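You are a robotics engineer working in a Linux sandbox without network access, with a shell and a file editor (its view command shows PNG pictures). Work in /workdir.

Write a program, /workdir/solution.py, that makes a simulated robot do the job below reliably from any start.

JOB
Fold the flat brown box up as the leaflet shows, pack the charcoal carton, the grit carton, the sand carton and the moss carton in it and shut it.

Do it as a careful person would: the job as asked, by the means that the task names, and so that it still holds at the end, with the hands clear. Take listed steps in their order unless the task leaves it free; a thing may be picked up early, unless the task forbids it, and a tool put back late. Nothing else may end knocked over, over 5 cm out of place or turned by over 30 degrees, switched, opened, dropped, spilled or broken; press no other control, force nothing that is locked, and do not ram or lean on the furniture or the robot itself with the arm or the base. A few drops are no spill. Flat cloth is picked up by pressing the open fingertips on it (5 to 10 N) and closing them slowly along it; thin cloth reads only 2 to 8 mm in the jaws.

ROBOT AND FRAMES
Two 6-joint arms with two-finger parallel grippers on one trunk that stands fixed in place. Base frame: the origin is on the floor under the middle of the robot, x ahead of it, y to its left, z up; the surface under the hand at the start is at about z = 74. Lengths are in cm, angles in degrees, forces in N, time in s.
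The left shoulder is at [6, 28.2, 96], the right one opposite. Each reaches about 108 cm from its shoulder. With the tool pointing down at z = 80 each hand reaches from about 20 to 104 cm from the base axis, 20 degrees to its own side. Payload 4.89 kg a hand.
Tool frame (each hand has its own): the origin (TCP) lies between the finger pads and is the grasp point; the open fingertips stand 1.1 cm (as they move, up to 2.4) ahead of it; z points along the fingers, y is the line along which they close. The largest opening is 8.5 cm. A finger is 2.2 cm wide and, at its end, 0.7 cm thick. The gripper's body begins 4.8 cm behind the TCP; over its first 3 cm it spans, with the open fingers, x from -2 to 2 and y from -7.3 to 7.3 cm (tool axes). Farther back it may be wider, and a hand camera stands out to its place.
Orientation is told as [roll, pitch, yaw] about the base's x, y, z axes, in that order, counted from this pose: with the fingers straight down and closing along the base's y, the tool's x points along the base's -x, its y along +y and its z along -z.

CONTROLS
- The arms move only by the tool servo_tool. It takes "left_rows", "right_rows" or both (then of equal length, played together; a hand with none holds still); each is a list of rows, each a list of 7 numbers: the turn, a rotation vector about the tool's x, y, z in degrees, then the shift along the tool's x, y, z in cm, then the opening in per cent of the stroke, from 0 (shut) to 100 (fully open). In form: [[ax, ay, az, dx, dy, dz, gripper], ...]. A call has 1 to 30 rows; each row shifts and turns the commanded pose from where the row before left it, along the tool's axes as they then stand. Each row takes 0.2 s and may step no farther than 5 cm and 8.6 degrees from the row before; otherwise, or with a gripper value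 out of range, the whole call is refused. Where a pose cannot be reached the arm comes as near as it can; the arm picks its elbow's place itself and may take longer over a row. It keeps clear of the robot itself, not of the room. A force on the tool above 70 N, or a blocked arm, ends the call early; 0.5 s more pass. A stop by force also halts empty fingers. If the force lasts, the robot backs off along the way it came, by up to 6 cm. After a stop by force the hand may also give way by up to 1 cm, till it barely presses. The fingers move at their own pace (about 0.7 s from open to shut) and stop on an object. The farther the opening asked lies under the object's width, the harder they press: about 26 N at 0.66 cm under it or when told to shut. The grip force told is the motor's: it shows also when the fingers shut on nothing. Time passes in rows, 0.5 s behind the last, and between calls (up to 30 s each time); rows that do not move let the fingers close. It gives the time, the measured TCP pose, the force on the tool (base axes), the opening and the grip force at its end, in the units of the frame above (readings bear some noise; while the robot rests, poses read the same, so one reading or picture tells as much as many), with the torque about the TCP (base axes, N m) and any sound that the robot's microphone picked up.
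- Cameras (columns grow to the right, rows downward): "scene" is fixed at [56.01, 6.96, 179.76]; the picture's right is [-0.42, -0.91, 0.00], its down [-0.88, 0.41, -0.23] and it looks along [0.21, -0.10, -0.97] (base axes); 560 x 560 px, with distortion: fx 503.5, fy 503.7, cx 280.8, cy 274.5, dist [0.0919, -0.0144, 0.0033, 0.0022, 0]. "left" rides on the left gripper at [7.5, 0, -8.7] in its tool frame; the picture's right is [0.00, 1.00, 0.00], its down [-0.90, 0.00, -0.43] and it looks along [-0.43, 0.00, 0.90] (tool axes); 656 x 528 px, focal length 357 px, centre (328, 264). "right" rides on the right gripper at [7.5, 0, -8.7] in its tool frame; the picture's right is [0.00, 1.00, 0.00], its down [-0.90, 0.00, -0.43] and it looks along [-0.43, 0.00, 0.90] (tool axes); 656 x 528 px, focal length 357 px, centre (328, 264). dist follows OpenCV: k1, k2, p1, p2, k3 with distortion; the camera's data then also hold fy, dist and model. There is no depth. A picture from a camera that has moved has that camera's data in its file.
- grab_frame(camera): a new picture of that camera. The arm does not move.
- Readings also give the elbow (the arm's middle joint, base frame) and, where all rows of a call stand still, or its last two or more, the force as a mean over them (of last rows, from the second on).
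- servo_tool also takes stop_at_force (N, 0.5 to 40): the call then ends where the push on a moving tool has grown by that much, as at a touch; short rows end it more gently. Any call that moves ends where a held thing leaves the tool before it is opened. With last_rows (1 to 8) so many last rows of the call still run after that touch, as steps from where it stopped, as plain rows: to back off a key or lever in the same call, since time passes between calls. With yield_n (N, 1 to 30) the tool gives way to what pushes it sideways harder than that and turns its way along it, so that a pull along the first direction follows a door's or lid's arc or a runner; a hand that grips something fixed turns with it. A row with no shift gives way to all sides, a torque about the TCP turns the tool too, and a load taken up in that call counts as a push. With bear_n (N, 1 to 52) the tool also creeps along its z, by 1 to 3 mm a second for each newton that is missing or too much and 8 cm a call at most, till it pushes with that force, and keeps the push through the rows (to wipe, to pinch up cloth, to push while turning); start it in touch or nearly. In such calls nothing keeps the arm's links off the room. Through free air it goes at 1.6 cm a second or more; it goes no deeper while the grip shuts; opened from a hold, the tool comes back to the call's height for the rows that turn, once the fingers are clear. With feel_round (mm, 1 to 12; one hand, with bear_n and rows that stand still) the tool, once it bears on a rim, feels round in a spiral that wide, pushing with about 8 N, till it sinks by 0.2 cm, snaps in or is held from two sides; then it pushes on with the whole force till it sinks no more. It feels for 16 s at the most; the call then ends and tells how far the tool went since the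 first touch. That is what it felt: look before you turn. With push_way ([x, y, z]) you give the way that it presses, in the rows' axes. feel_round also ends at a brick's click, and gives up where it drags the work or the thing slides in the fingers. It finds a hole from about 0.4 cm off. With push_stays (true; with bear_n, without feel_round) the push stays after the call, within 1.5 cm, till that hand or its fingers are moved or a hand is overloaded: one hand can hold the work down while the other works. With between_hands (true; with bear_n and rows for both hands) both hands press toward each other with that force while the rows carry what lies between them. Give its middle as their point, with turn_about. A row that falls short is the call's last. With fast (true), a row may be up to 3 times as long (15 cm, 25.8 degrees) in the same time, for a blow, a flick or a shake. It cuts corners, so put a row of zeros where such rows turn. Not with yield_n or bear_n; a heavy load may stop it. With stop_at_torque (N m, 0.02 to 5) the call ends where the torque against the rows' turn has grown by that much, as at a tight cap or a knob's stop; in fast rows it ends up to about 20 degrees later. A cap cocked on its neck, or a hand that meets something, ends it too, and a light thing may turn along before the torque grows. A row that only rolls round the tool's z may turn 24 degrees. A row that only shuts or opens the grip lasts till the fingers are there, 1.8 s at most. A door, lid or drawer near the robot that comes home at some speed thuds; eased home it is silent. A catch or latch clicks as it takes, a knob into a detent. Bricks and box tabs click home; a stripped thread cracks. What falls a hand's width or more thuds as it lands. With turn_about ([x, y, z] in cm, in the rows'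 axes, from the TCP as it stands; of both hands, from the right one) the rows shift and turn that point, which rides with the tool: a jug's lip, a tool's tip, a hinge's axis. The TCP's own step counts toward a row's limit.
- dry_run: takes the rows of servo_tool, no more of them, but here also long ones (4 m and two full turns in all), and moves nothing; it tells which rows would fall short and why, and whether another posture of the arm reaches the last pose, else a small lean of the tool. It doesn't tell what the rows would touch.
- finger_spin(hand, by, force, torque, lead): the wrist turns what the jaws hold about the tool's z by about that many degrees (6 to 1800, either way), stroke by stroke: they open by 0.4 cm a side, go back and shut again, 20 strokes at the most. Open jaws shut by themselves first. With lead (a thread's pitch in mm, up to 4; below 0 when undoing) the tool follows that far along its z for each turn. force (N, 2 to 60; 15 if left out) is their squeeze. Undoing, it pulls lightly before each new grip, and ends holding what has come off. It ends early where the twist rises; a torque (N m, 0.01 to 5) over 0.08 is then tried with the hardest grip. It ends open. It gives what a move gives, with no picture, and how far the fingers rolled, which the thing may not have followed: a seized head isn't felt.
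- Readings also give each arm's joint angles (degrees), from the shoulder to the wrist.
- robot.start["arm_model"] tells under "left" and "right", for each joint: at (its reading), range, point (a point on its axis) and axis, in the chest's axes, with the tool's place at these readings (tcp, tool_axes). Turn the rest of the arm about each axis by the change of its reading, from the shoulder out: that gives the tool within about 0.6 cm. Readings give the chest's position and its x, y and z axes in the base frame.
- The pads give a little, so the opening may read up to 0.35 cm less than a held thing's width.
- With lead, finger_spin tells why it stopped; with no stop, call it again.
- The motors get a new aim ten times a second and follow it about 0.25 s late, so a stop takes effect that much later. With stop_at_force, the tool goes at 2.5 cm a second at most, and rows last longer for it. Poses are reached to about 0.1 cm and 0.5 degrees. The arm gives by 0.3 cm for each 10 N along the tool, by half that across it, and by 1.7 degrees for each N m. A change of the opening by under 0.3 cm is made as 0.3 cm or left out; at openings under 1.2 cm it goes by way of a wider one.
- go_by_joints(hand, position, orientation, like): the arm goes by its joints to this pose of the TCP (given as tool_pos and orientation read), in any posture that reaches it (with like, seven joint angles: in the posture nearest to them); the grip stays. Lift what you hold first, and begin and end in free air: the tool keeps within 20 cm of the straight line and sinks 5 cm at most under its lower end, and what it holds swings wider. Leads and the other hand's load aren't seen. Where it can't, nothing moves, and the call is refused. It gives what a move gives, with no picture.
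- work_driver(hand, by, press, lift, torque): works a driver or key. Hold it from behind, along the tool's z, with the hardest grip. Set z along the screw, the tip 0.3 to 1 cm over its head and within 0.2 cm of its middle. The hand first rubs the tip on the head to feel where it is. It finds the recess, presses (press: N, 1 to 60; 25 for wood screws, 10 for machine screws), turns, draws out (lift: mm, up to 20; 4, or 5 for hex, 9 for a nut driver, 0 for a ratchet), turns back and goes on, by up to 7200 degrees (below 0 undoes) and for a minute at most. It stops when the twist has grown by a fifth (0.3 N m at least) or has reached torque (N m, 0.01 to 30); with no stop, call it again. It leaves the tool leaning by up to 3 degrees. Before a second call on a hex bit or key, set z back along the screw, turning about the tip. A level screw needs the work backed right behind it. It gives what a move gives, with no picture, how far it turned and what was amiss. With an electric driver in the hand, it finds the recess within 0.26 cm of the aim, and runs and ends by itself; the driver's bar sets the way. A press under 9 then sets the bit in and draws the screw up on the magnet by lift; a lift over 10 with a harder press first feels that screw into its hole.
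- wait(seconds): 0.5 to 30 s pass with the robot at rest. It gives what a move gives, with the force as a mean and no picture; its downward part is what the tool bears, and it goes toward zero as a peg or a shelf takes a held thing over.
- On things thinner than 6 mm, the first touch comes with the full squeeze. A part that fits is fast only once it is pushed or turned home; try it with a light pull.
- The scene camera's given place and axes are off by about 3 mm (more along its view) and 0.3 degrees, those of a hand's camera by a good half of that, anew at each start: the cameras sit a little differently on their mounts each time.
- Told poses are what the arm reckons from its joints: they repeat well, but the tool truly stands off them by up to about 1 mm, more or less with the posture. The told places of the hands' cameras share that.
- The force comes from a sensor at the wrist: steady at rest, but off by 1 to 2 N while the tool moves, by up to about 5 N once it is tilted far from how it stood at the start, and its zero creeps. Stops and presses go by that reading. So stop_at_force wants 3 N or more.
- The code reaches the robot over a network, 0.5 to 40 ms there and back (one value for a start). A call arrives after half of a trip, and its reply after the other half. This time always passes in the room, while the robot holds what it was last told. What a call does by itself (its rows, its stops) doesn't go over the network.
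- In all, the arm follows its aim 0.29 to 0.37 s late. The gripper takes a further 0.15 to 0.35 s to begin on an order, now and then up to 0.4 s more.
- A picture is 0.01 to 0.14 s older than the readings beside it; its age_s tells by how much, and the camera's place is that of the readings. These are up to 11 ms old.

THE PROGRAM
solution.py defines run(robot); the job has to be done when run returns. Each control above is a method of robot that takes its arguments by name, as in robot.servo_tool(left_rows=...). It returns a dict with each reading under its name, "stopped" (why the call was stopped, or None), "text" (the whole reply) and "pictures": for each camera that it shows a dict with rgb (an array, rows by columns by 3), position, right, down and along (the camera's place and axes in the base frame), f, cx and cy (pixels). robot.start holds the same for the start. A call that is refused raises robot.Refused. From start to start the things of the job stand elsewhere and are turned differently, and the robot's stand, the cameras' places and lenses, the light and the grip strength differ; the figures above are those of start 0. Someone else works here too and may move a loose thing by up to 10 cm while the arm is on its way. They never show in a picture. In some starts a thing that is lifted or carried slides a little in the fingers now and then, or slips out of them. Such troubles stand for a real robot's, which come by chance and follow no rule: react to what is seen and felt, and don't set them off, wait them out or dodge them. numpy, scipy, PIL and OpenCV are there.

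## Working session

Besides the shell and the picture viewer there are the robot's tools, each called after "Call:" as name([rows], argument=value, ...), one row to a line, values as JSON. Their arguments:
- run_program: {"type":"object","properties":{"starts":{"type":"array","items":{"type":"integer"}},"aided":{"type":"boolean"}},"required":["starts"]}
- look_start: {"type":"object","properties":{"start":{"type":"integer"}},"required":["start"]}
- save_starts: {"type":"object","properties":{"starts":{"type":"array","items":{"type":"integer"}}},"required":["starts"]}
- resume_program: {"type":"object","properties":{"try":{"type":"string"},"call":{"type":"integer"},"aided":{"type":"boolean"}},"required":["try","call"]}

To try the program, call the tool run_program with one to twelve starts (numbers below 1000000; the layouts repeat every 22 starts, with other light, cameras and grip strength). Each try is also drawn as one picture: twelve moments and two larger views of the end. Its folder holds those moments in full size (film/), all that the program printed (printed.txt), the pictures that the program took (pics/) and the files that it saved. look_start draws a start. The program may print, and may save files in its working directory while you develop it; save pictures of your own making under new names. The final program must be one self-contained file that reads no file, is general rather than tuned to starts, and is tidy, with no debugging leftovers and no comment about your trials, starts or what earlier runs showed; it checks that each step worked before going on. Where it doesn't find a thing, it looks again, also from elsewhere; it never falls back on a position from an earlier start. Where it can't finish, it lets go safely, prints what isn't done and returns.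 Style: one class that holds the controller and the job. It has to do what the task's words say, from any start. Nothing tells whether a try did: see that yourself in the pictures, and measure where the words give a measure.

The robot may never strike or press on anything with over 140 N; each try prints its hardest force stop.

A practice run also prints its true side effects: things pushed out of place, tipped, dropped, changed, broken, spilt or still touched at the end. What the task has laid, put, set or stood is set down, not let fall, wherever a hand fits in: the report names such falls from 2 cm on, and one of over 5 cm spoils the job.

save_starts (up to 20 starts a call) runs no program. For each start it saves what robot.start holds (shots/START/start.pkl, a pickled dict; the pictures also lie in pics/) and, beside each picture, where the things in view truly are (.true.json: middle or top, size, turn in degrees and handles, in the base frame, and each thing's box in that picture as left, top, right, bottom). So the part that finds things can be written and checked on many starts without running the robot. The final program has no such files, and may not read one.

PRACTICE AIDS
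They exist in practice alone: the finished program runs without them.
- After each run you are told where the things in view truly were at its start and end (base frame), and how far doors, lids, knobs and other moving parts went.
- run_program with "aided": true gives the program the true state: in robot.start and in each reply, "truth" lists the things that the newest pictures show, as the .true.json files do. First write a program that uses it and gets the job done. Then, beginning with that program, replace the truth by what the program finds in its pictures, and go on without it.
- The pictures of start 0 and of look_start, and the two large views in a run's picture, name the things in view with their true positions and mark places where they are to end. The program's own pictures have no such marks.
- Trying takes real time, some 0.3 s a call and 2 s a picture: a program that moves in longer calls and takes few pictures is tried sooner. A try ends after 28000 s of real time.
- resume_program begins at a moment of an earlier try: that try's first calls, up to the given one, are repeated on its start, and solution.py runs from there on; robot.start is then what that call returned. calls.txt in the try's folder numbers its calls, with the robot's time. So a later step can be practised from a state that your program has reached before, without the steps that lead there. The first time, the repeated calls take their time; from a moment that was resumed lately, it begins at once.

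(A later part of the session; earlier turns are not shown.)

View /workdir/dev/leaf.png

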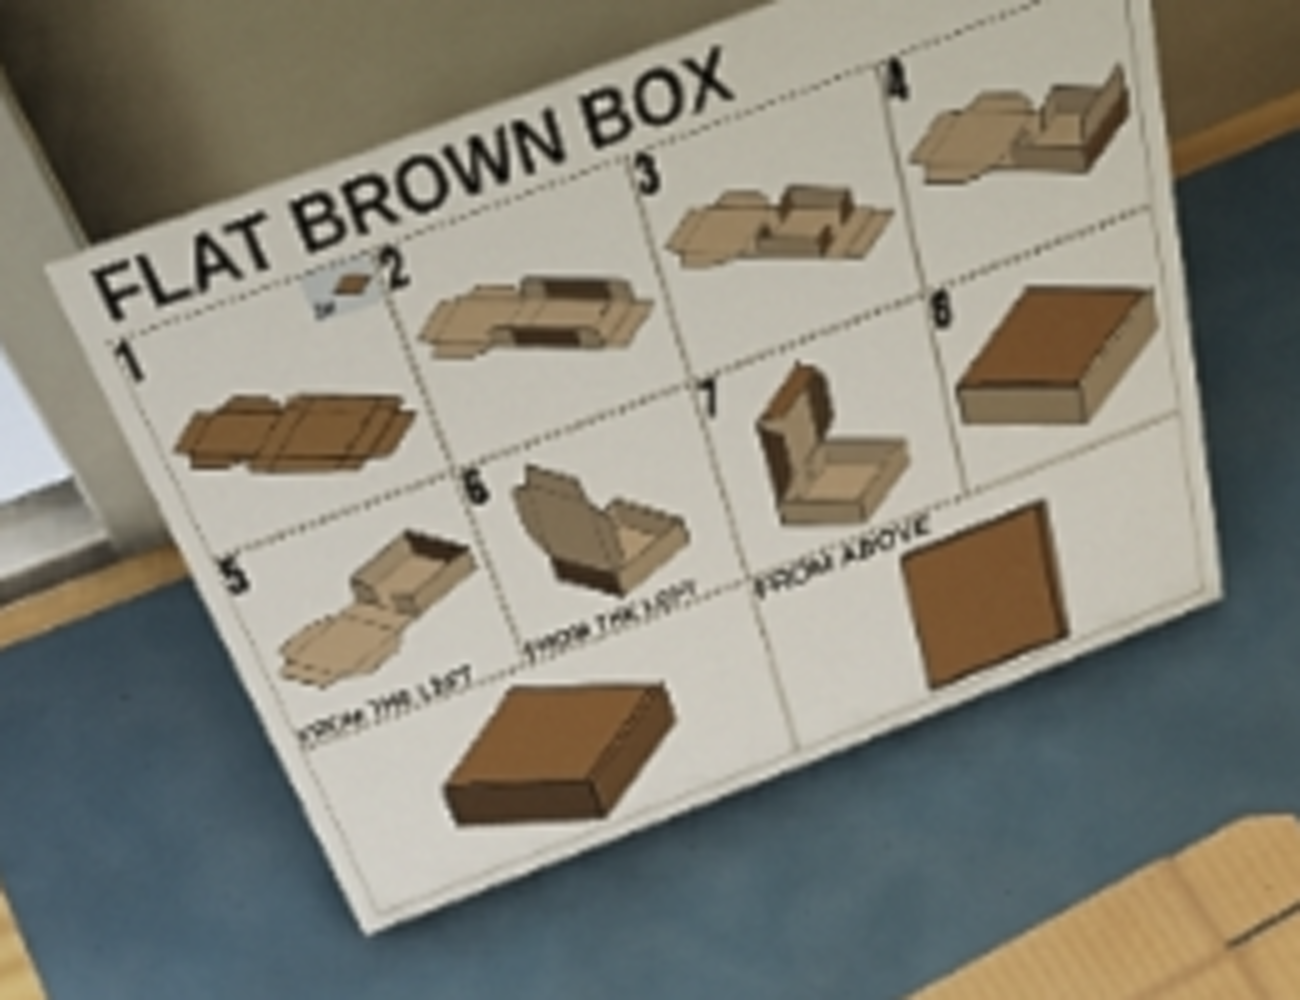

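View /workdir/dev/m0.png

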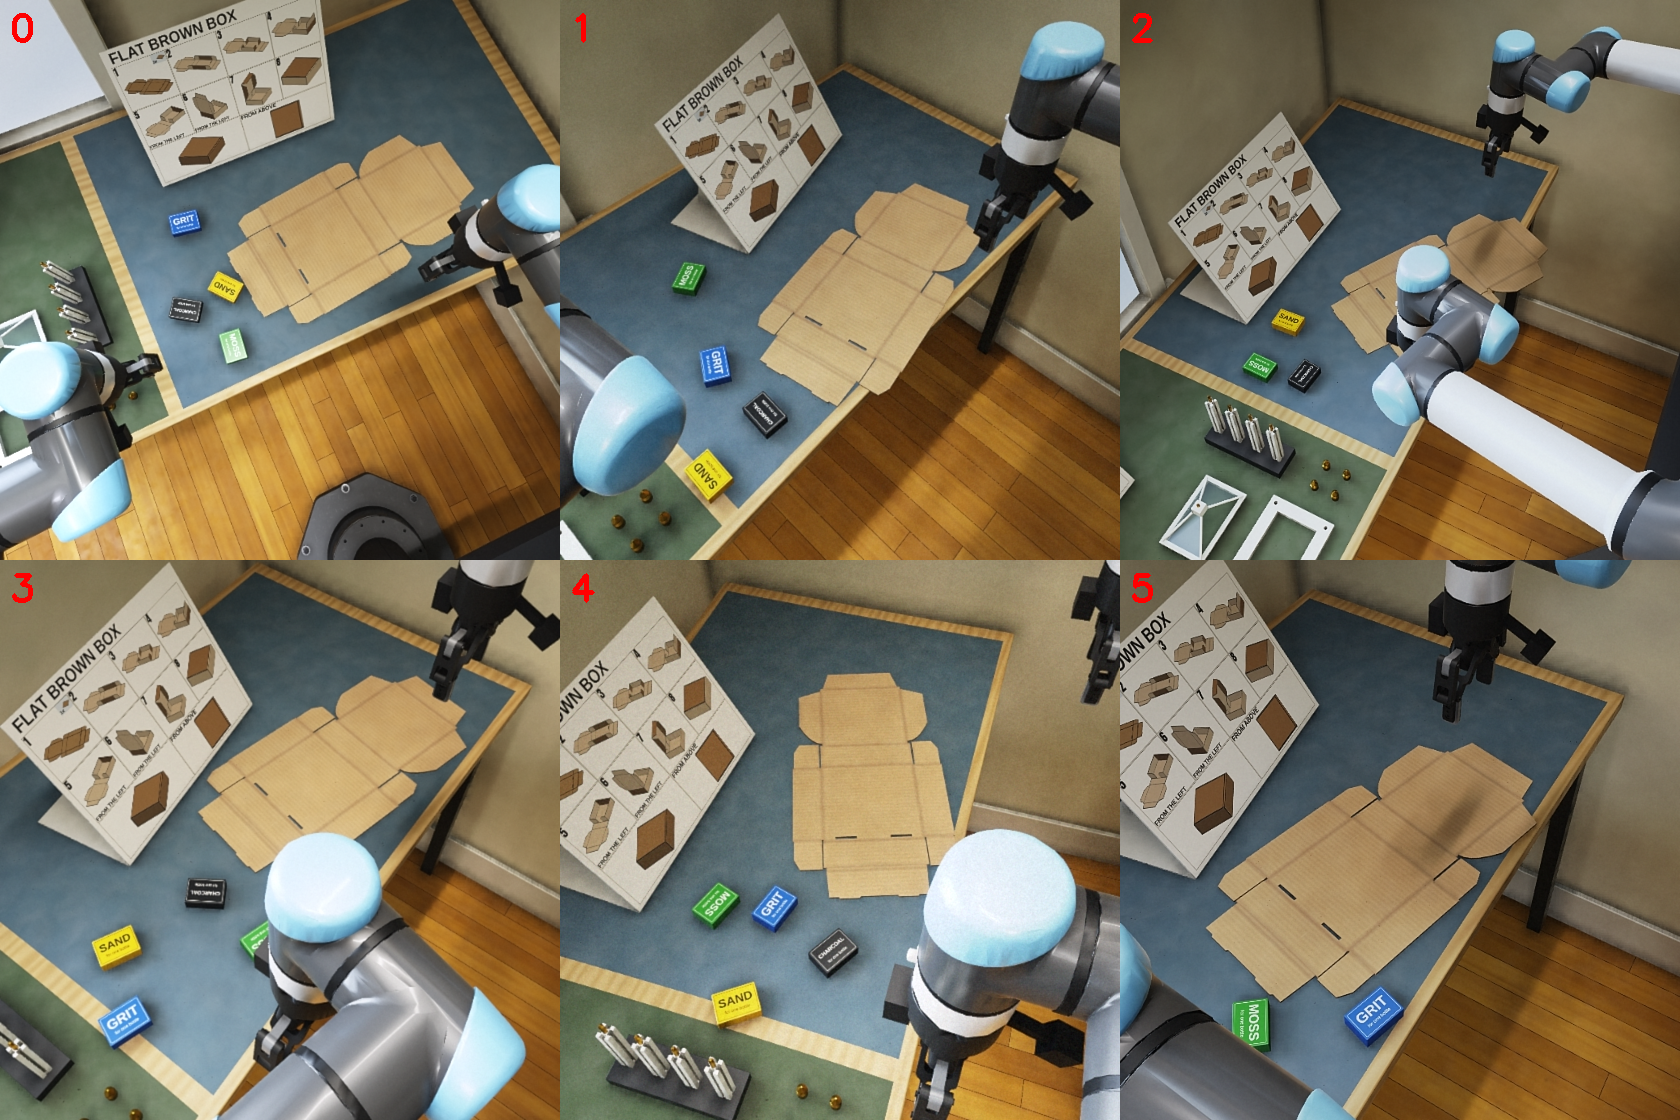

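View /workdir/dev/m1.png

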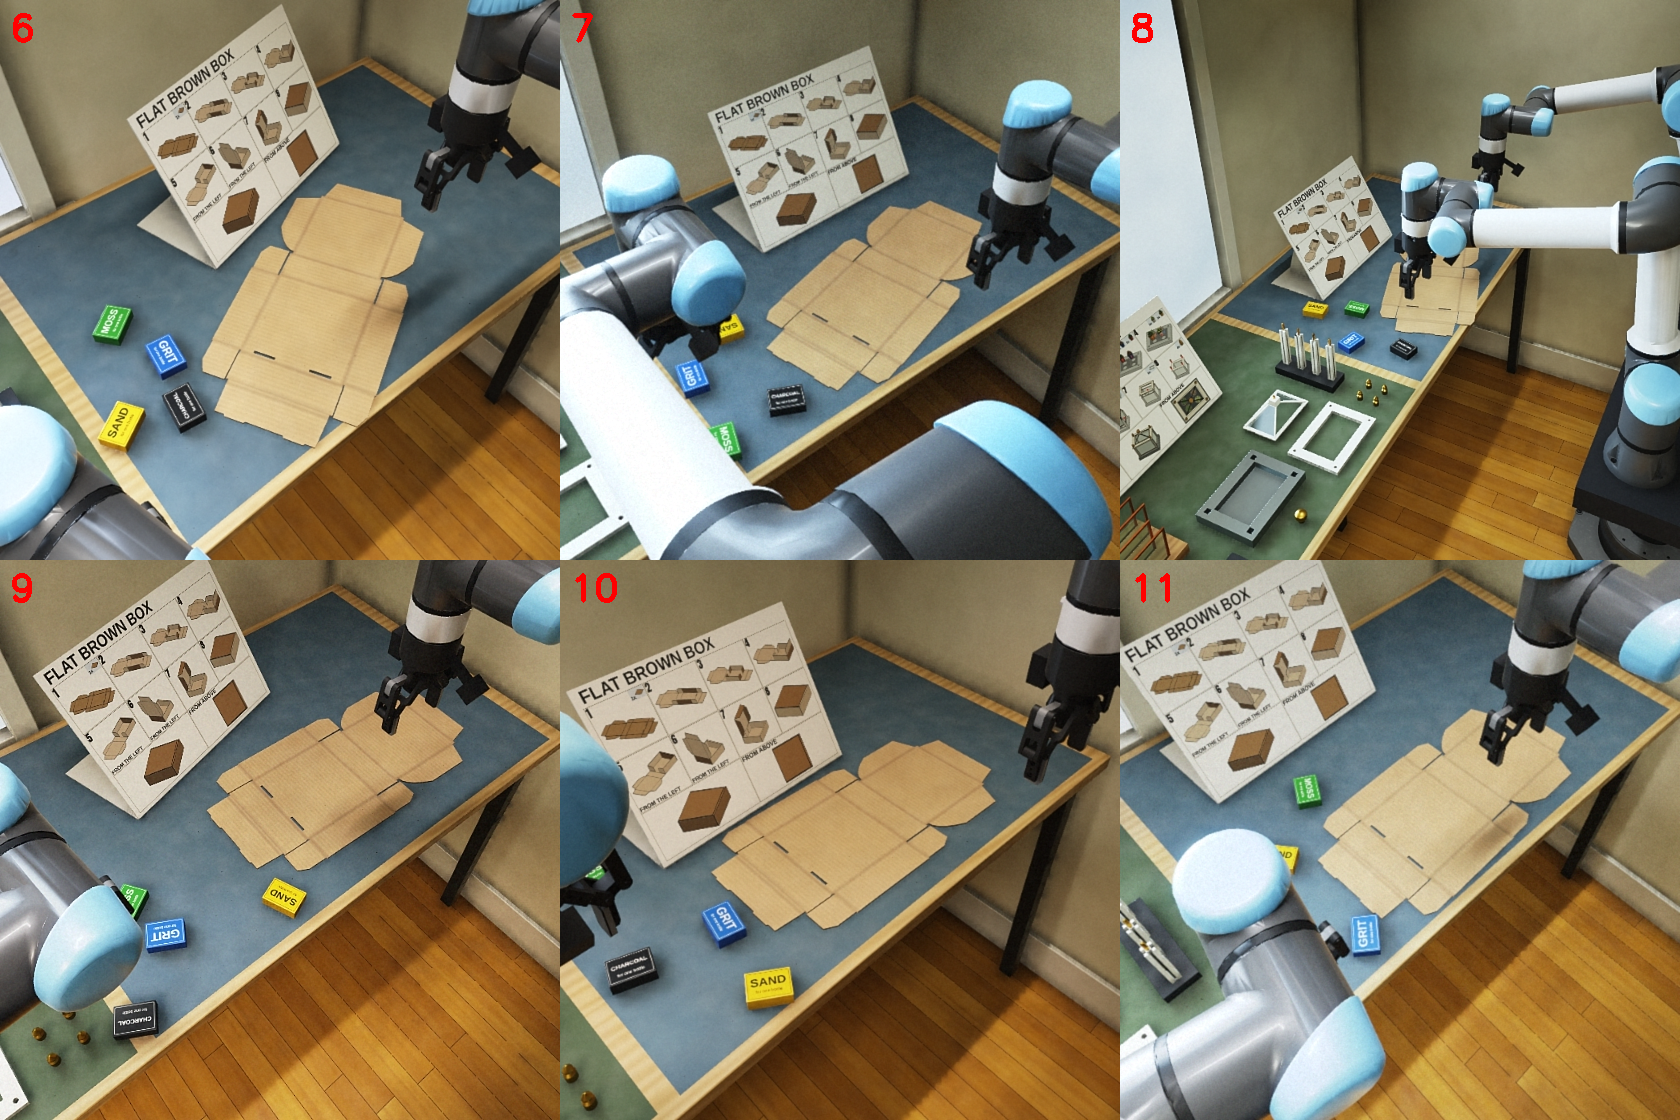

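View /workdir/dev/m2.png

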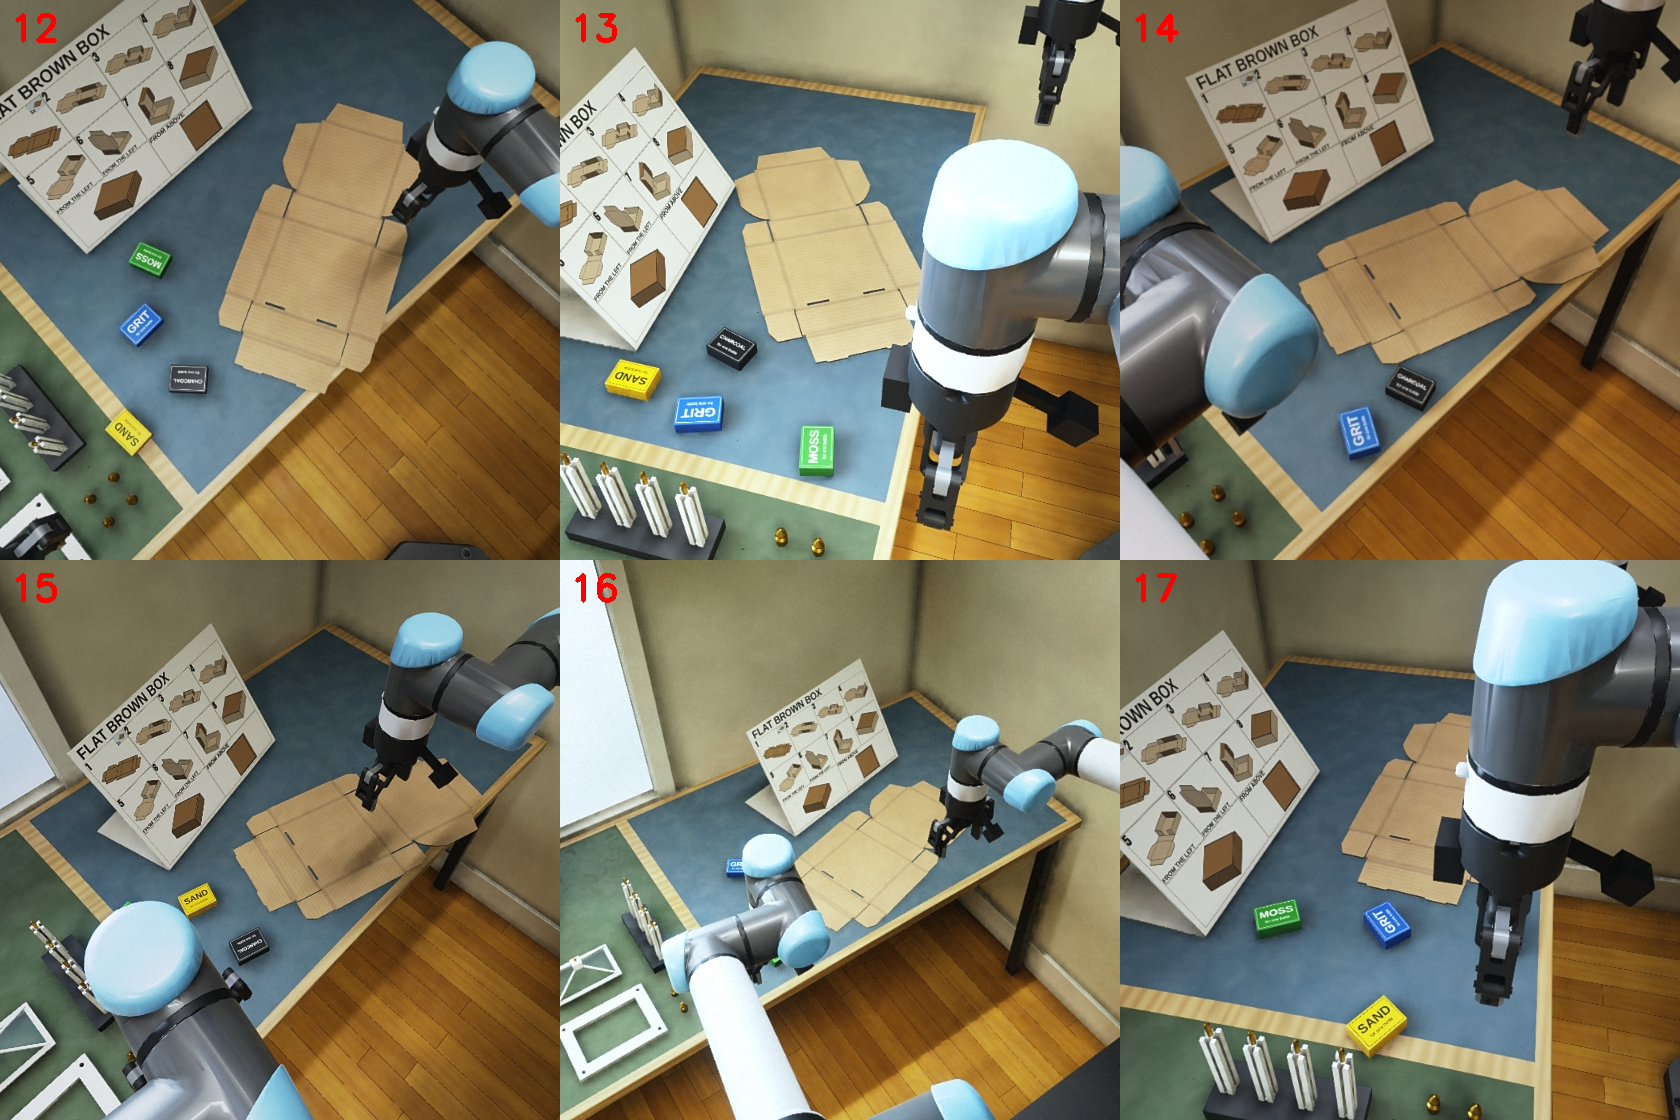

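```bash
cd /workdir && python3 -c "
import json,pickle
names={}
for s in range(22):
    T={}
    for c in ['scene','left','right']:
        for t in json.load(open(f'shots/{s}/pics/000_{c}.true.json'))['things']:
            T[t['name']]=t
    d=pickle.load(open(f'shots/{s}/start.pkl','rb'))
    b=T['flat brown box']
    print(s,b['centre'],b['size'],b['yaw'],T['flat brown box inside']['size'],'|',' '.join(f\"{n[:2]}{T[n]['centre'][:2]}{T[n]['yaw']:.0f}\" for n in T if 'carton' in n), {tuple(T[n]['size']) for n in T if 'carton' in n}, d['pictures']['scene']['position'].round(), d['pictures']['scene']['f'])
    for n in T: names.setdefault(n,(s,T[n]))
for n in names: print(n,names[n] if 'box' in n or 'leaf' in n else '')
"
```

```text
0 [81.8, -15.7, 74.2] [17.3, 17.3, 0.3] -174.0 [14.6, 13.6] | ch[79.8, 17.4]56 gr[97.6, 10.4]-100 sa[80.7, 7.9]39 mo[68.8, 11.4]173 {(6.2, 4.4, 2.1)} [ 56.   7. 180.] 503.5
1 [73.1, -14.1, 74.1] [17.3, 17.3, 0.3] -170.0 [14.6, 13.6] | ch[69.2, 13.2]-4 gr[81.9, 13.0]149 sa[68.2, 25.5]-3 mo[100.3, 4.1]-60 {(6.2, 4.4, 2.1)} [ 33.  35. 162.] 574.3
2 [75.2, -25.1, 74.1] [17.3, 17.3, 0.3] 150.0 [14.6, 13.6] | ch[87.4, 7.7]85 gr[66.8, 1.7]25 sa[98.0, -3.0]-178 mo[97.1, 10.1]-1 {(6.2, 4.4, 2.1)} [ 31.  77. 214.] 748.2
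3 [81.4, -26.2, 74.2] [17.3, 17.3, 0.3] 167.0 [14.6, 13.6] | ch[81.9, 3.1]33 gr[77.8, 25.6]-109 sa[86.7, 18.2]-117 mo[69.3, 4.1]73 {(6.2, 4.4, 2.1)} [ 44.  35. 166.] 633.7
4 [82.4, -21.9, 74.2] [17.3, 17.3, 0.3] -160.0 [14.6, 13.6] | ch[79.7, 8.8]-121 gr[90.8, 4.3]-106 sa[90.4, 20.4]-145 mo[99.8, 6.5]72 {(6.2, 4.4, 2.1)} [ 66.  48. 161.] 622.7
5 [79.3, -21.8, 74.1] [17.3, 17.3, 0.3] 166.0 [14.6, 13.6] | ch[70.5, 16.5]89 gr[64.4, -5.0]-106 sa[87.1, 12.6]-29 mo[76.8, 4.1]129 {(6.2, 4.4, 2.1)} [ 38.  31. 162.] 748.2
6 [77.9, -4.4, 74.1] [17.3, 17.3, 0.3] -151.0 [14.6, 13.6] | ch[78.3, 20.2]-8 gr[87.6, 17.5]172 sa[81.6, 28.9]-57 mo[98.3, 20.8]-51 {(6.2, 4.4, 2.1)} [ 34.  38. 163.] 643.8
7 [83.4, -17.4, 74.1] [17.3, 17.3, 0.3] -164.0 [14.6, 13.6] | ch[73.6, 8.0]-117 gr[87.6, 18.1]-14 sa[93.6, 7.9]78 mo[72.9, 20.7]161 {(6.2, 4.4, 2.1)} [  7.  48. 179.] 748.2
8 [75.6, -1.2, 74.1] [17.3, 17.3, 0.3] -162.0 [14.6, 13.6] | ch[71.0, 27.0]168 gr[85.0, 31.0]-104 sa[101.7, 23.0]-171 mo[91.0, 17.3]6 {(6.2, 4.4, 2.1)} [  1. 166. 208.] 748.2
9 [82.4, -18.9, 74.2] [17.3, 17.3, 0.3] 178.0 [14.6, 13.6] | ch[65.5, 31.4]60 gr[74.0, 20.6]60 sa[67.1, 1.4]22 mo[82.6, 22.4]-56 {(6.2, 4.4, 2.1)} [ 31.  32. 163.] 584.8
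10 [80.1, -17.9, 74.2] [17.3, 17.3, 0.3] 179.0 [14.6, 13.6] | ch[80.5, 20.7]-110 gr[78.0, 6.9]168 sa[65.0, 9.1]-124 mo[99.7, 16.5]-89 {(6.2, 4.4, 2.1)} [ 24.  36. 151.] 639.2
11 [76.6, -22.6, 74.2] [17.3, 17.3, 0.3] -178.0 [14.6, 13.6] | ch[70.9, 14.6]-111 gr[67.0, 1.0]-38 sa[88.3, 2.5]-140 mo[96.5, -10.4]151 {(6.2, 4.4, 2.1)} [ 36.  22. 161.] 564.8
12 [75.6, -23.9, 74.1] [17.3, 17.3, 0.3] -152.0 [14.6, 13.6] | ch[76.5, 4.8]45 gr[89.1, 4.7]-86 sa[76.5, 17.3]6 mo[97.2, -4.0]22 {(6.2, 4.4, 2.1)} [ 54.   5. 183.] 640.8
13 [79.4, -14.2, 74.1] [17.3, 17.3, 0.3] -149.0 [14.6, 13.6] | ch[89.1, 8.3]163 gr[89.1, 20.1]18 sa[100.5, 17.2]0 mo[71.9, 21.3]-76 {(6.2, 4.4, 2.1)} [ 57.  66. 155.] 674.1
14 [79.9, -12.8, 74.1] [17.3, 17.3, 0.3] 163.0 [14.6, 13.6] | ch[65.7, 4.9]-163 gr[65.9, 15.0]-28 sa[82.9, 14.9]45 mo[95.4, 14.9]51 {(6.2, 4.4, 2.1)} [ 34.  39. 156.] 624.5
15 [77.3, -26.6, 74.1] [17.3, 17.3, 0.3] 164.0 [14.6, 13.6] | ch[72.6, 2.4]73 gr[83.2, 16.6]156 sa[86.4, 3.0]-106 mo[93.0, 15.2]97 {(6.2, 4.4, 2.1)} [ 43.  23. 165.] 504.9
16 [84.3, -21.4, 74.1] [17.3, 17.3, 0.3] -164.0 [14.6, 13.6] | ch[81.0, 21.8]58 gr[100.2, 4.5]-124 sa[84.1, 13.8]9 mo[74.4, 10.2]6 {(6.2, 4.4, 2.1)} [-14.  52. 216.] 748.2
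17 [80.2, -7.4, 74.2] [17.3, 17.3, 0.3] 174.0 [14.6, 13.6] | ch[66.6, 17.3]89 gr[83.5, 19.6]-45 sa[81.2, 35.5]-126 mo[99.5, 21.7]-151 {(6.2, 4.4, 2.1)} [ 70.  74. 143.] 593.6
18 [76.5, -12.6, 74.2] [17.3, 17.3, 0.3] -164.0 [14.6, 13.6] | ch[69.4, 27.1]163 gr[75.4, 13.1]120 sa[95.3, 8.2]-163 mo[102.7, 16.0]-178 {(6.2, 4.4, 2.1)} [ 47.  38. 163.] 558.8
19 [84.6, -5.8, 74.2] [17.3, 17.3, 0.3] 158.0 [14.6, 13.6] | ch[64.1, 4.2]83 gr[76.2, 22.7]-15 sa[93.7, 24.8]40 mo[66.7, 25.7]-156 {(6.2, 4.4, 2.1)} [ 57.  -7. 180.] 468.2
20 [75.9, -30.9, 74.2] [17.3, 17.3, 0.3] -177.0 [14.6, 13.6] | ch[63.8, -2.9]-47 gr[82.0, 2.3]167 sa[72.8, 3.1]132 mo[91.8, 7.9]-104 {(6.2, 4.4, 2.1)} [ 55.  28. 162.] 511.8
21 [81.3, -23.6, 74.1] [17.3, 17.3, 0.3] 179.0 [14.6, 13.6] | ch[81.1, 16.0]-110 gr[74.2, 5.7]140 sa[101.5, 10.6]119 mo[88.4, 5.2]-83 {(6.2, 4.4, 2.1)} [ 13.  59. 170.] 748.2
flat brown box (0, {'name': 'flat brown box', 'centre': [81.8, -15.7, 74.2], 'size': [17.3, 17.3, 0.3], 'yaw': -174.0, 'tilt': 0, 'foot_top_z': [74.0, 74.3], 'box': [356, 266, 523, 402]})
charcoal carton 
flat brown box inside (0, {'name': 'flat brown box inside', 'top': [81.8, -15.8, 74.3], 'size': [14.6, 13.6], 'yaw': -174.0})
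grit carton 
sand carton 
moss carton 
corner post 
finial 
flat brown box right back ear (0, {'name': 'flat brown box right back ear', 'centre': [71.7, -28.0, 74.2], 'handles': [[72.3, -30.2, 74.2]], 'moves': 'turns', 'axis': [-0.99, -0.1, 0.0], 'pivot': [71.3, -25.1, 74.2], 'now': -0.0, 'shut_open': [90.0, 0.0], 'box': [298, 237, 359, 285]})
flat brown box right side (0, {'name': 'flat brown box right side', 'centre': [70.5, -16.8, 74.2], 'moves': 'turns', 'axis': [-0.1, 0.99, 0.0], 'pivot': [73.2, -16.6, 74.2], 'now': -0.0, 'shut_open': [90.0, 0.0], 'box': [355, 219, 527, 282]})
flat brown box right lid wing (0, {'name': 'flat brown box right lid wing', 'centre': [73.8, -39.1, 74.1], 'handles': [[72.3, -40.5, 74.1]], 'moves': 'turns', 'axis': [-0.1, 0.99, 0.0], 'pivot': [75.8, -38.5, 74.1], 'now': -0.0, 'shut_open': [90.0, 0.0], 'box': [165, 257, 301, 303]})
flat brown box back wall (1, {'name': 'flat brown box back wall', 'centre': [75.0, -25.2, 74.1], 'moves': 'turns', 'axis': [-0.99, -0.17, 0.0], 'pivot': [74.6, -22.6, 74.1], 'now': -0.0, 'shut_open': [90.0, 0.0], 'box': [288, 284, 357, 406]})
flat brown box lid (2, {'name': 'flat brown box lid', 'centre': [64.2, -44.3, 74.1], 'moves': 'turns', 'axis': [-0.87, 0.5, 0.0], 'pivot': [68.3, -37.2, 74.1], 'now': -0.0, 'shut_open': [90.0, 0.0], 'box': [227, 23, 441, 250]})
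flat brown box left lid wing (2, {'name': 'flat brown box left lid wing', 'centre': [73.0, -49.7, 74.1], 'handles': [[73.8, -51.6, 74.1]], 'moves': 'turns', 'axis': [-0.5, -0.87, 0.0], 'pivot': [71.4, -48.4, 74.1], 'now': 0.0, 'shut_open': [90.0, 0.0], 'box': [232, 185, 351, 259]})
flat brown box lid flap (2, {'name': 'flat brown box lid flap', 'centre': [59.1, -53.3, 74.1], 'handles': [[58.4, -54.5, 74.1]], 'moves': 'turns', 'axis': [-0.87, 0.5, 0.0], 'pivot': [60.2, -51.3, 74.1], 'now': 0.0, 'shut_open': [90.0, 0.0], 'box': [194, 14, 296, 177]})
flat brown box left back ear (2, {'name': 'flat brown box left back ear', 'centre': [79.5, -40.5, 74.1], 'handles': [[77.4, -41.9, 74.1]], 'moves': 'turns', 'axis': [-0.87, 0.5, 0.0], 'pivot': [81.0, -38.0, 74.1], 'now': 0.0, 'shut_open': [90.0, 0.0], 'box': [334, 253, 391, 305]})
flat brown box right front ear (3, {'name': 'flat brown box right front ear', 'centre': [73.0, -12.6, 74.2], 'handles': [[73.9, -10.5, 74.1]], 'moves': 'turns', 'axis': [0.97, -0.23, 0.0], 'pivot': [72.2, -15.5, 74.2], 'now': 0.0, 'shut_open': [90.0, 0.0], 'box': [434, 224, 488, 267]})
top frame 
post holder 
flat brown box front wall (15, {'name': 'flat brown box front wall', 'centre': [80.4, -15.7, 74.1], 'moves': 'turns', 'axis': [0.96, -0.28, 0.0], 'pivot': [79.7, -18.3, 74.1], 'now': -0.0, 'shut_open': [90.0, 0.0], 'box': [390, 210, 509, 366]})
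flat brown box wall top (15, {'name': 'flat brown box wall top', 'centre': [81.3, -12.8, 74.1], 'moves': 'turns', 'axis': [0.96, -0.28, 0.0], 'pivot': [81.2, -13.2, 74.1], 'now': -0.0, 'shut_open': [90.0, 0.0], 'box': [435, 229, 512, 364]})
flat brown box left side (15, {'name': 'flat brown box left side', 'centre': [88.1, -29.7, 74.1], 'moves': 'turns', 'axis': [-0.28, -0.96, 0.0], 'pivot': [85.6, -29.0, 74.1], 'now': -0.0, 'shut_open': [90.0, 0.0], 'box': [230, 319, 387, 388]})
flat brown box inner wall (16, {'name': 'flat brown box inner wall', 'centre': [79.7, -4.8, 74.1], 'handles': [[79.2, -3.1, 74.1]], 'moves': 'turns', 'axis': [0.96, 0.27, 0.0], 'pivot': [80.4, -7.3, 74.1], 'now': -0.0, 'shut_open': [90.0, 0.0], 'box': [451, 283, 498, 332]})
```

```bash
cd /workdir && cat > dev/common.py <<'E'
import json,pickle,numpy as np,cv2
def load(s): return pickle.load(open(f'/workdir/shots/{s}/start.pkl','rb'))
def truth(s):
    T={}
    for c in ['scene','left','right']:
        for t in json.load(open(f'/workdir/shots/{s}/pics/000_{c}.true.json'))['things']:
            T[t['name']]=t
    return T
def project(p,P):
    P=np.asarray(P,float)-np.asarray(p['position'])
    x=P@np.asarray(p['right']);y=P@np.asarray(p['down']);z=P@np.asarray(p['along'])
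    x=x/z;y=y/z
    if p.get('dist') is not None:
        k1,k2,p1,p2,k3=p['dist'];r=x*x+y*y;k=1+k1*r+k2*r*r+k3*r**3
        x,y=x*k+2*p1*x*y+p2*(r+2*x*x),y*k+p1*(r+2*y*y)+2*p2*x*y
    return np.stack([p['cx']+p['f']*x,p['cy']+p.get('fy',p['f'])*y],-1)
def Rz(a):
    a=np.radians(a);return np.array([[np.cos(a),-np.sin(a),0],[np.sin(a),np.cos(a),0],[0,0,1]])
def rect(p,c,yaw,ur,vr,z,res=0.04):
    # picture: columns = -v , rows = -u (as seen by the robot from above)
    v=np.arange(vr[1],vr[0],-res);u=np.arange(ur[1],ur[0],-res)
    V,U=np.meshgrid(v,u)
    P=np.stack([U,V,0*U],-1)@Rz(yaw).T+[c[0],c[1],z]
    q=project(p,P).astype(np.float32)
    return cv2.remap(p['rgb'],q[...,0],q[...,1],cv2.INTER_CUBIC)
def loadpic(path):
    p=json.load(open(path.replace('.png','.json')));p['rgb']=cv2.imread(path)[:,:,::-1].copy()
    for k in ['position','right','down','along']: p[k]=np.array(p[k])
    return p
E
cd dev; python3 -c "
from common import *
D={}
for s in range(22):
    T=truth(s);b=T['flat brown box'];R=Rz(b['yaw']-180);c=np.array(b['centre'])
    for n,t in T.items():
        if 'pivot' in t:
            D.setdefault(n,[]).append(np.r_[((t['centre']-c)@R)[:2],((t['pivot']-c)@R)[:2],(t['axis']@R)[:2],((t.get('handles',[c])[0]-c)@R)[:2]])
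for n in D: print(n,len(D[n]),np.mean(D[n],0).round(2))
s=6;b=truth(s)['flat brown box'];p=load(s)['pictures']['scene']
im=rect(p,b['centre'],b['yaw']-180,(-17,17),(-38,24),74.3)[:,:,::-1].copy()
for v in range(-35,24,5):
    x=int((24-v)/.04);cv2.line(im,(x,0),(x,20),(0,0,255),1);cv2.putText(im,str(v),(x,35),0,.5,(0,0,255))
for u in range(-15,17,5):
    y=int((17-u)/.04);cv2.line(im,(0,y),(20,y),(0,0,255),1);cv2.putText(im,str(u),(22,y),0,.5,(0,0,255))
cv2.imwrite('r.png',im)
"
```

```text
flat brown box right back ear 20 [-11.31 -11.24 -11.38  -8.32  -1.    -0.   -10.88 -13.5 ]
flat brown box right side 19 [-1.131e+01  1.000e-02 -8.650e+00  1.000e-02 -0.000e+00  1.000e+00
  0.000e+00  0.000e+00]
flat brown box right lid wing 16 [-10.2  -22.48  -8.18 -22.14  -0.     1.   -11.87 -23.73]
flat brown box back wall 13 [ 1.000e-02 -1.132e+01  2.000e-02 -8.650e+00 -1.000e+00 -0.000e+00
  0.000e+00  0.000e+00]
flat brown box lid 6 [  0.1  -22.13   0.06 -13.96  -1.    -0.     0.     0.  ]
flat brown box left lid wing 3 [ 1.046e+01 -2.241e+01  8.380e+00 -2.209e+01  1.000e-02 -1.000e+00
  1.208e+01 -2.364e+01]
flat brown box lid flap 3 [ 2.400e-01 -3.248e+01  2.400e-01 -3.027e+01 -1.000e+00 -1.000e-02
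  2.500e-01 -3.395e+01]
flat brown box left back ear 3 [ 1.139e+01 -1.117e+01  1.147e+01 -8.250e+00 -1.000e+00 -1.000e-02
  1.035e+01 -1.344e+01]
flat brown box right front ear 10 [-11.27  11.32 -11.37   8.37   1.    -0.   -10.86  13.57]
flat brown box front wall 2 [ 0.05 11.32  0.05  8.63  1.   -0.    0.    0.  ]
flat brown box wall top 2 [ 0.1  14.34  0.1  13.93  1.   -0.    0.    0.  ]
flat brown box left side 1 [11.24 -0.    8.64 -0.02 -0.   -1.    0.    0.  ]
flat brown box inner wall 1 [ 1.500e-01  1.722e+01  1.400e-01  1.463e+01  1.000e+00 -1.000e-02
  1.400e-01  1.900e+01]
```

View /workdir/dev/r.png

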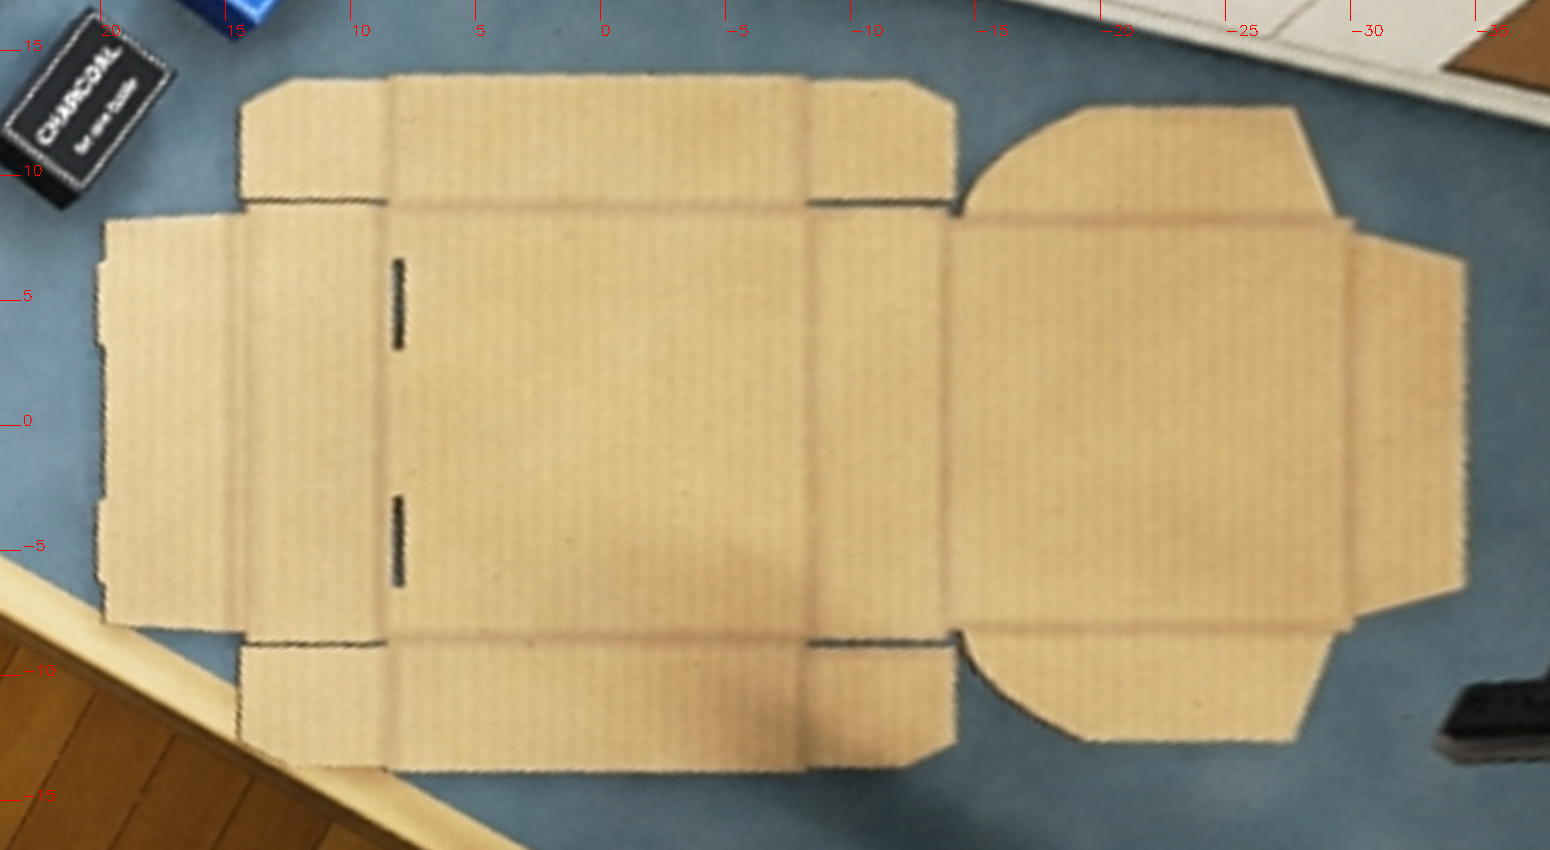

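```bash
cd /workdir && cat > dev/base.py <<'E'
import numpy as np, cv2, time
from scipy.spatial.transform import Rotation as Rot
np.set_printoptions(precision=2,suppress=True,linewidth=200)
R0=np.diag([-1.,1,-1])
def rot(axis,deg):
    a={'x':(1,0,0),'y':(0,1,0),'z':(0,0,1)}[axis] if isinstance(axis,str) else axis
    a=np.asarray(a,float);return Rot.from_rotvec(a/np.linalg.norm(a)*np.radians(deg)).as_matrix()
def unit(v):
    v=np.asarray(v,float);return v/np.linalg.norm(v)
def frame(z,y):
    z=unit(z);y=np.asarray(y,float);y=unit(y-z*(y@z));return np.stack([np.cross(y,z),y,z],1)
V=lambda *a:np.array(a,float)
class Ctl:
    def __init__(s,robot):
        s.r=robot;s.last=robot.start;s.cmd={};s.grip={};s.T={}
        for h in('left','right'):
            s.cmd[h]=s.meas(h);s.grip[h]=float(np.clip(s.last[h+'_width']/8.5*100,0,100))
            if s.grip[h]<6: s.grip[h]=0
        s.note(robot.start)
    def note(s,r):
        for t in r.get('truth',[]) if isinstance(r.get('truth',[]),list) else r['truth']['things']: s.T[t['name']]=t
    def meas(s,h):
        return np.array(s.last[h+'_tool_pos'],float),Rot.from_euler('xyz',s.last[h+'_orientation'],degrees=True).as_matrix()@R0
    def force(s,h): return np.array(s.last[h+'_force'])
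    def path(s,h,way,step,turn):
        p,R=s.cmd[h];g=s.grip[h];out=[]
        for w in way:
            q=p if w[0] is None else np.asarray(w[0],float);Q=R if len(w)<2 or w[1] is None else w[1];g2=g if len(w)<3 or w[2] is None else w[2]
            rv=Rot.from_matrix(R.T@Q).as_rotvec()
            n=max(1,int(np.ceil(max(np.linalg.norm(q-p)/step,np.degrees(np.linalg.norm(rv))/turn))))
            for i in range(1,n+1): out.append((p+(q-p)*i/n,R@Rot.from_rotvec(rv*i/n).as_matrix(),g2))
            p,R,g=q,Q,g2
        return out
    def move(s,left=None,right=None,step=4.,turn=8.,**kw):
        P={h:s.path(h,w,step,turn) for h,w in(('left',left),('right',right)) if w}
        n=max(map(len,P.values()))
        for h in P: P[h]+=[P[h][-1]]*(n-len(P[h]))
        for i in range(0,n,30):
            a={}
            for h in P:
                p,R=s.cmd[h];rows=[]
                for q,Q,g in P[h][i:i+30]:
                    rows.append([*map(float,Rot.from_matrix(R.T@Q).as_rotvec(degrees=True)),*map(float,R.T@(q-p)),float(g)]);p,R=q,Q
                a[h+'_rows']=rows;s.cmd[h]=(p,R);s.grip[h]=g
            s.last=s.r.servo_tool(**a,**kw);s.note(s.last)
            if s.last['stopped']:
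                print('  stopped:',s.last['stopped'])
                for h in P: s.cmd[h]=s.meas(h)
                return False
        return True
    def show(s,tag='',hands=('left','right')):
        o=f"{tag} t={s.last['time_s']}"
        for h in hands:
            p,R=s.meas(h);o+=f" | {h[0]} p{p} e{p-s.cmd[h][0]} r{np.degrees(Rot.from_matrix(R.T@s.cmd[h][1]).magnitude()):.1f} F{s.force(h)} w{s.last[h+'_width']}"
        print(o)
    def look(s,c):
        r=s.r.grab_frame(camera=c);s.note(r);return r
    def hinges(s,tag=''):
        b=s.T['flat brown box']
        print(tag,'box',b['centre'],b['yaw'],b['tilt'],{n[15:]:t['now'] for n,t in s.T.items() if 'now' in t and 'box' in n})
E
cat > dev/e1.py <<'E'
def run(robot):
    c=Ctl(robot)
    print(type(robot.start['truth']),[m for m in dir(robot) if not m.startswith('_')])
    t=time.time()
    c.move(right=[(V(88,-15,102),rot('y',-35)@R0,100)])
    print(c.last['text'],c.last.keys(),list(c.last['pictures']),time.time()-t, c.last.get('truth'))
    c.show('a')
    r=c.look('right');print(r.keys(),r['text'],[t['name'] for t in r['truth']])
    # look at the left gripper from the right camera
    c.move(right=[(V(70,-12,95),rot('z',90)@rot('y',-60)@R0,100)],left=[(V(70,10,88),R0,0)])
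    c.show('b');c.look('right');c.look('left')
    c.move(left=[(V(70,10,88),rot('z',-90)@R0,0)])
    c.show('c');c.look('right')
    c.move(left=[(None,None,100)]*5)
    c.show('c');c.look('right')
    c.move(right=[(V(66,-28,90),R0,100),(V(66,-28,78),R0,100)])
    for g in (100,70,40,20,0):
        c.move(right=[(V(66,-28,77.5),R0,None),(None,None,g),(None,None,g)])
        c.show('pre',['right'])
        c.move(right=[(V(66,-28,74),R0,g)],step=.2,stop_at_force=4)
        c.show('touch %d'%g,['right'])
        if g==0: print(c.last['text'])
        c.move(right=[(None,)]*2)
        c.show('still',['right'])
    p=c.cmd['right'][0]
    for k in range(3):
        c.move(right=[(p-V(0,0,.15*(k+1)),)]*3);c.show('press',['right'])
    c.move(right=[(p+V(0,0,5),)]);c.show('up',['right'])
E
cat dev/base.py dev/e1.py > solution.py
```

```text
(no output)
```

Call:
run_program(starts=[0], aided=true)

```text
start 0: the program ran to its end; ended at 46 s after 29 calls; force stops 0; side effects: none; picture: runs/003_start0/film.png
truly, at the start (base frame, cm): flat brown box middle [81.8, -15.7, 74.2], turned -174.0 degrees; charcoal carton middle [79.8, 17.4, 75.0], turned 56.0 degrees; flat brown box inside top [81.8, -15.8, 74.3], turned -174.0 degrees; grit carton middle [97.6, 10.4, 75.0], turned -100.0 degrees; sand carton middle [80.7, 7.9, 75.0], turned 39.0 degrees; moss carton middle [68.8, 11.4, 75.0], turned 173.0 degrees; corner post middle [81.8, 36.5, 81.9], turned -90.0 degrees; finial middle [68.2, 33.4, 75.4], turned -90.0 degrees; finial middle [72.8, 33.4, 75.4], turned -90.0 degrees; finial middle [68.2, 38.0, 75.4], turned -90.0 degrees; finial middle [72.8, 38.0, 75.4], turned -90.0 degrees; flat brown box right back ear middle [71.7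, -28.0, 74.2], turned to -0.0 degrees (shut 90.0, open 0.0); corner post middle [86.4, 36.5, 81.9], turned -90.0 degrees; flat brown box right side middle [70.5, -16.8, 74.2], turned to -0.0 degrees (shut 90.0, open 0.0); flat brown box right lid wing middle [73.8, -39.1, 74.1], turned to -0.0 degrees (shut 90.0, open 0.0); corner post middle [91.0, 36.5, 81.9], turned -90.0 degrees
truly, at the end (base frame, cm): flat brown box middle [81.8, -15.7, 74.2], turned -174.0 degrees; charcoal carton middle [79.8, 17.4, 75.0], turned 56.0 degrees; flat brown box inside top [81.8, -15.8, 74.3], turned -174.0 degrees; grit carton middle [97.6, 10.4, 75.0], turned -100.0 degrees; sand carton middle [80.7, 7.9, 75.0], turned 39.0 degrees; moss carton middle [68.8, 11.4, 75.0], turned 173.0 degrees; flat brown box right back ear middle [71.7, -28.0, 74.2], turned to -0.0 degrees (shut 90.0, open 0.0); flat brown box right side middle [70.5, -16.8, 74.2], turned to -0.0 degrees (shut 90.0, open 0.0); flat brown box right lid wing middle [73.8, -39.1, 74.1], turned to -0.0 degrees (shut 90.0, open 0.0); flat brown box back wall middle [82.9, -27.0, 74.2], turned to -0.1 degrees (shut 90.0, open 0.0); flat brown box inner wall middle [80.0, 1.5, 74.2], turned to 0.0 degrees (shut 90.0, open 0.0); flat brown box wall top middle [80.3, -1.4, 74.2], turned to -0.0 degrees (shut 90.0, open 0.0); flat brown box right front ear middle [69.4, -5.6, 74.2], turned to 0.0 degrees (shut 90.0, open 0.0); flat brown box lid middle [84.0, -37.7, 74.1], turned to 0.1 degrees (shut 90.0, open 0.0); flat brown box front wall middle [80.6, -4.4, 74.2], turned to 0.0 degrees (shut 90.0, open 0.0); finial middle [72.8, 33.4, 75.4], turned -90.0 degrees
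truly, parts that move: flat brown box right back ear turns from 90 (shut) to 0 (open) degrees: -0 at the start, -0 to -0 on the way, -0 at the end; flat brown box right side turns from 90 (shut) to 0 (open) degrees: -0 at the start, -0 to -0 on the way, -0 at the end; flat brown box right lid wing turns from 90 (shut) to 0 (open) degrees: -0 at the start, -0 to -0 on the way, -0 at the end; flat brown box left side turns from 90 (shut) to 0 (open) degrees: -0 at the start, -0 to -0 on the way, -0 at the end; flat brown box left front ear turns from 90 (shut) to 0 (open) degrees: 0 at the start, 0 to 0 on the way, 0 at the end; flat brown box left back ear turns from 90 (shut) to 0 (open) degrees: -0 at the start, -0 to -0 on the way, -0 at the end; flat brown box inner wall turns from 90 (shut) to 0 (open) degrees: 0 at the start, 0 to 0 on the way, 0 at the end; flat brown box wall top turns from 90 (shut) to 0 (open) degrees: -0 at the start, -0 to -0 on the way, -0 at the end
66.02 -27.97  77.5 ] e[0.02 0.03 0.  ] r0.1 F[-0.4  0.4  0.1] w3.4
  stopped: stopped in row 8 (right hand): the force on the tool changed by as much as was asked; the commanded pose now lies on the row's line, as far along as the tool got
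touch 40 t=30.2 | r p[ 66.03 -27.98  76.3 ] e[0. 0. 0.] r0.0 F[-0.4 -0.1  0.3] w3.4
still t=31.2 | r p[ 66.03 -27.98  76.3 ] e[0. 0. 0.] r0.0 F[0.  0.  0.3] w3.4
pre t=32.8 | r p[ 66.04 -27.98  77.49] e[ 0.04  0.02 -0.01] r0.1 F[-0.2 -0.2 -0.4] w1.72
  stopped: stopped in row 8 (right hand): the force on the tool changed by as much as was asked; the commanded pose now lies on the row's line, as far along as the tool got
touch 20 t=34.9 | r p[ 66.02 -27.96  76.38] e[0. 0. 0.] r0.0 F[-0.2  0.1  0.9] w1.72
still t=35.9 | r p[ 66.02 -27.96  76.38] e[0. 0. 0.] r0.0 F[ 0.  -0.1  0.3] w1.72
pre t=37.7 | r p[ 65.96 -28.06  77.51] e[-0.04 -0.06  0.01] r0.1 F[-0.1 -0.2  0.1] w0.0
  stopped: stopped in row 8 (right hand): the force on the tool changed by as much as was asked; the commanded pose now lies on the row's line, as far along as the tool got
touch 0 t=39.9 | r p[ 65.97 -28.08  76.38] e[0. 0. 0.] r0.0 F[-0.5 -0.4  1. ] w0.0
time_s: 39.9
left_tool_pos: [70.02, 10.02, 87.94]
left_orientation: [0.1, 0.1, -90.0]
left_force: [0.8, 0.5, -1.0]
left_wrist_torque: [-0.07, 0.11, 0.03]
left_width: 8.48
left_grip_force: 0.1
left_joint angles: [15.8, 36.7, 0.0, 80.5, 117.3, 90.2, -74.2]
left_elbow: [30.2, 34.4, 130.07]
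right_tool_pos: [65.97, -28.08, 76.38]
right_orientation: [0.0, 0.1, 0.0]
right_force: [-0.5, -0.4, 1.0]
right_wrist_torque: [0.06, -0.06, 0.02]
right_width: 0.0
right_grip_force: 18.9
right_joint angles: [0.5, 35.7, 0.0, 104.0, 139.7, 90.0, 0.5]
right_elbow: [30.79, -41.1, 130.5]
right joints allow a turn about the tool's z of: [170.0, -170.0]
chest position: [-0.01, -0.01, 95.99]
chest axes: [[1.0, 0.0, 0.0], [0.0, 1.0, 0.0], [0.0, 0.0, 1.0]]
stopped in row 8 (right hand): the force on the tool changed by as much as was asked; the commanded pose now lies on the row's line, as far along as the tool got
still t=40.9 | r p[ 65.97 -28.08  76.38] e[0. 0. 0.] r0.0 F[-0.5 -0.1  0.5] w0.0
press t=42.1 | r p[ 65.97 -28.08  76.38] e[0.   0.   0.15] r0.0 F[-1.  -0.4  2.9] w0.0
press t=43.3 | r p[ 65.97 -28.08  76.38] e[0.  0.  0.3] r0.1 F[-2.1 -0.7  7.9] w0.0
press t=44.5 | r p[ 65.97 -28.08  76.38] e[0.   0.   0.45] r0.1 F[-2.9 -0.5 10.4] w0.0
up t=45.5 | r p[ 65.94 -28.06  81.36] e[-0.03  0.02 -0.02] r0.2 F[ 0.3 -0.3 -0.8] w0.0
```

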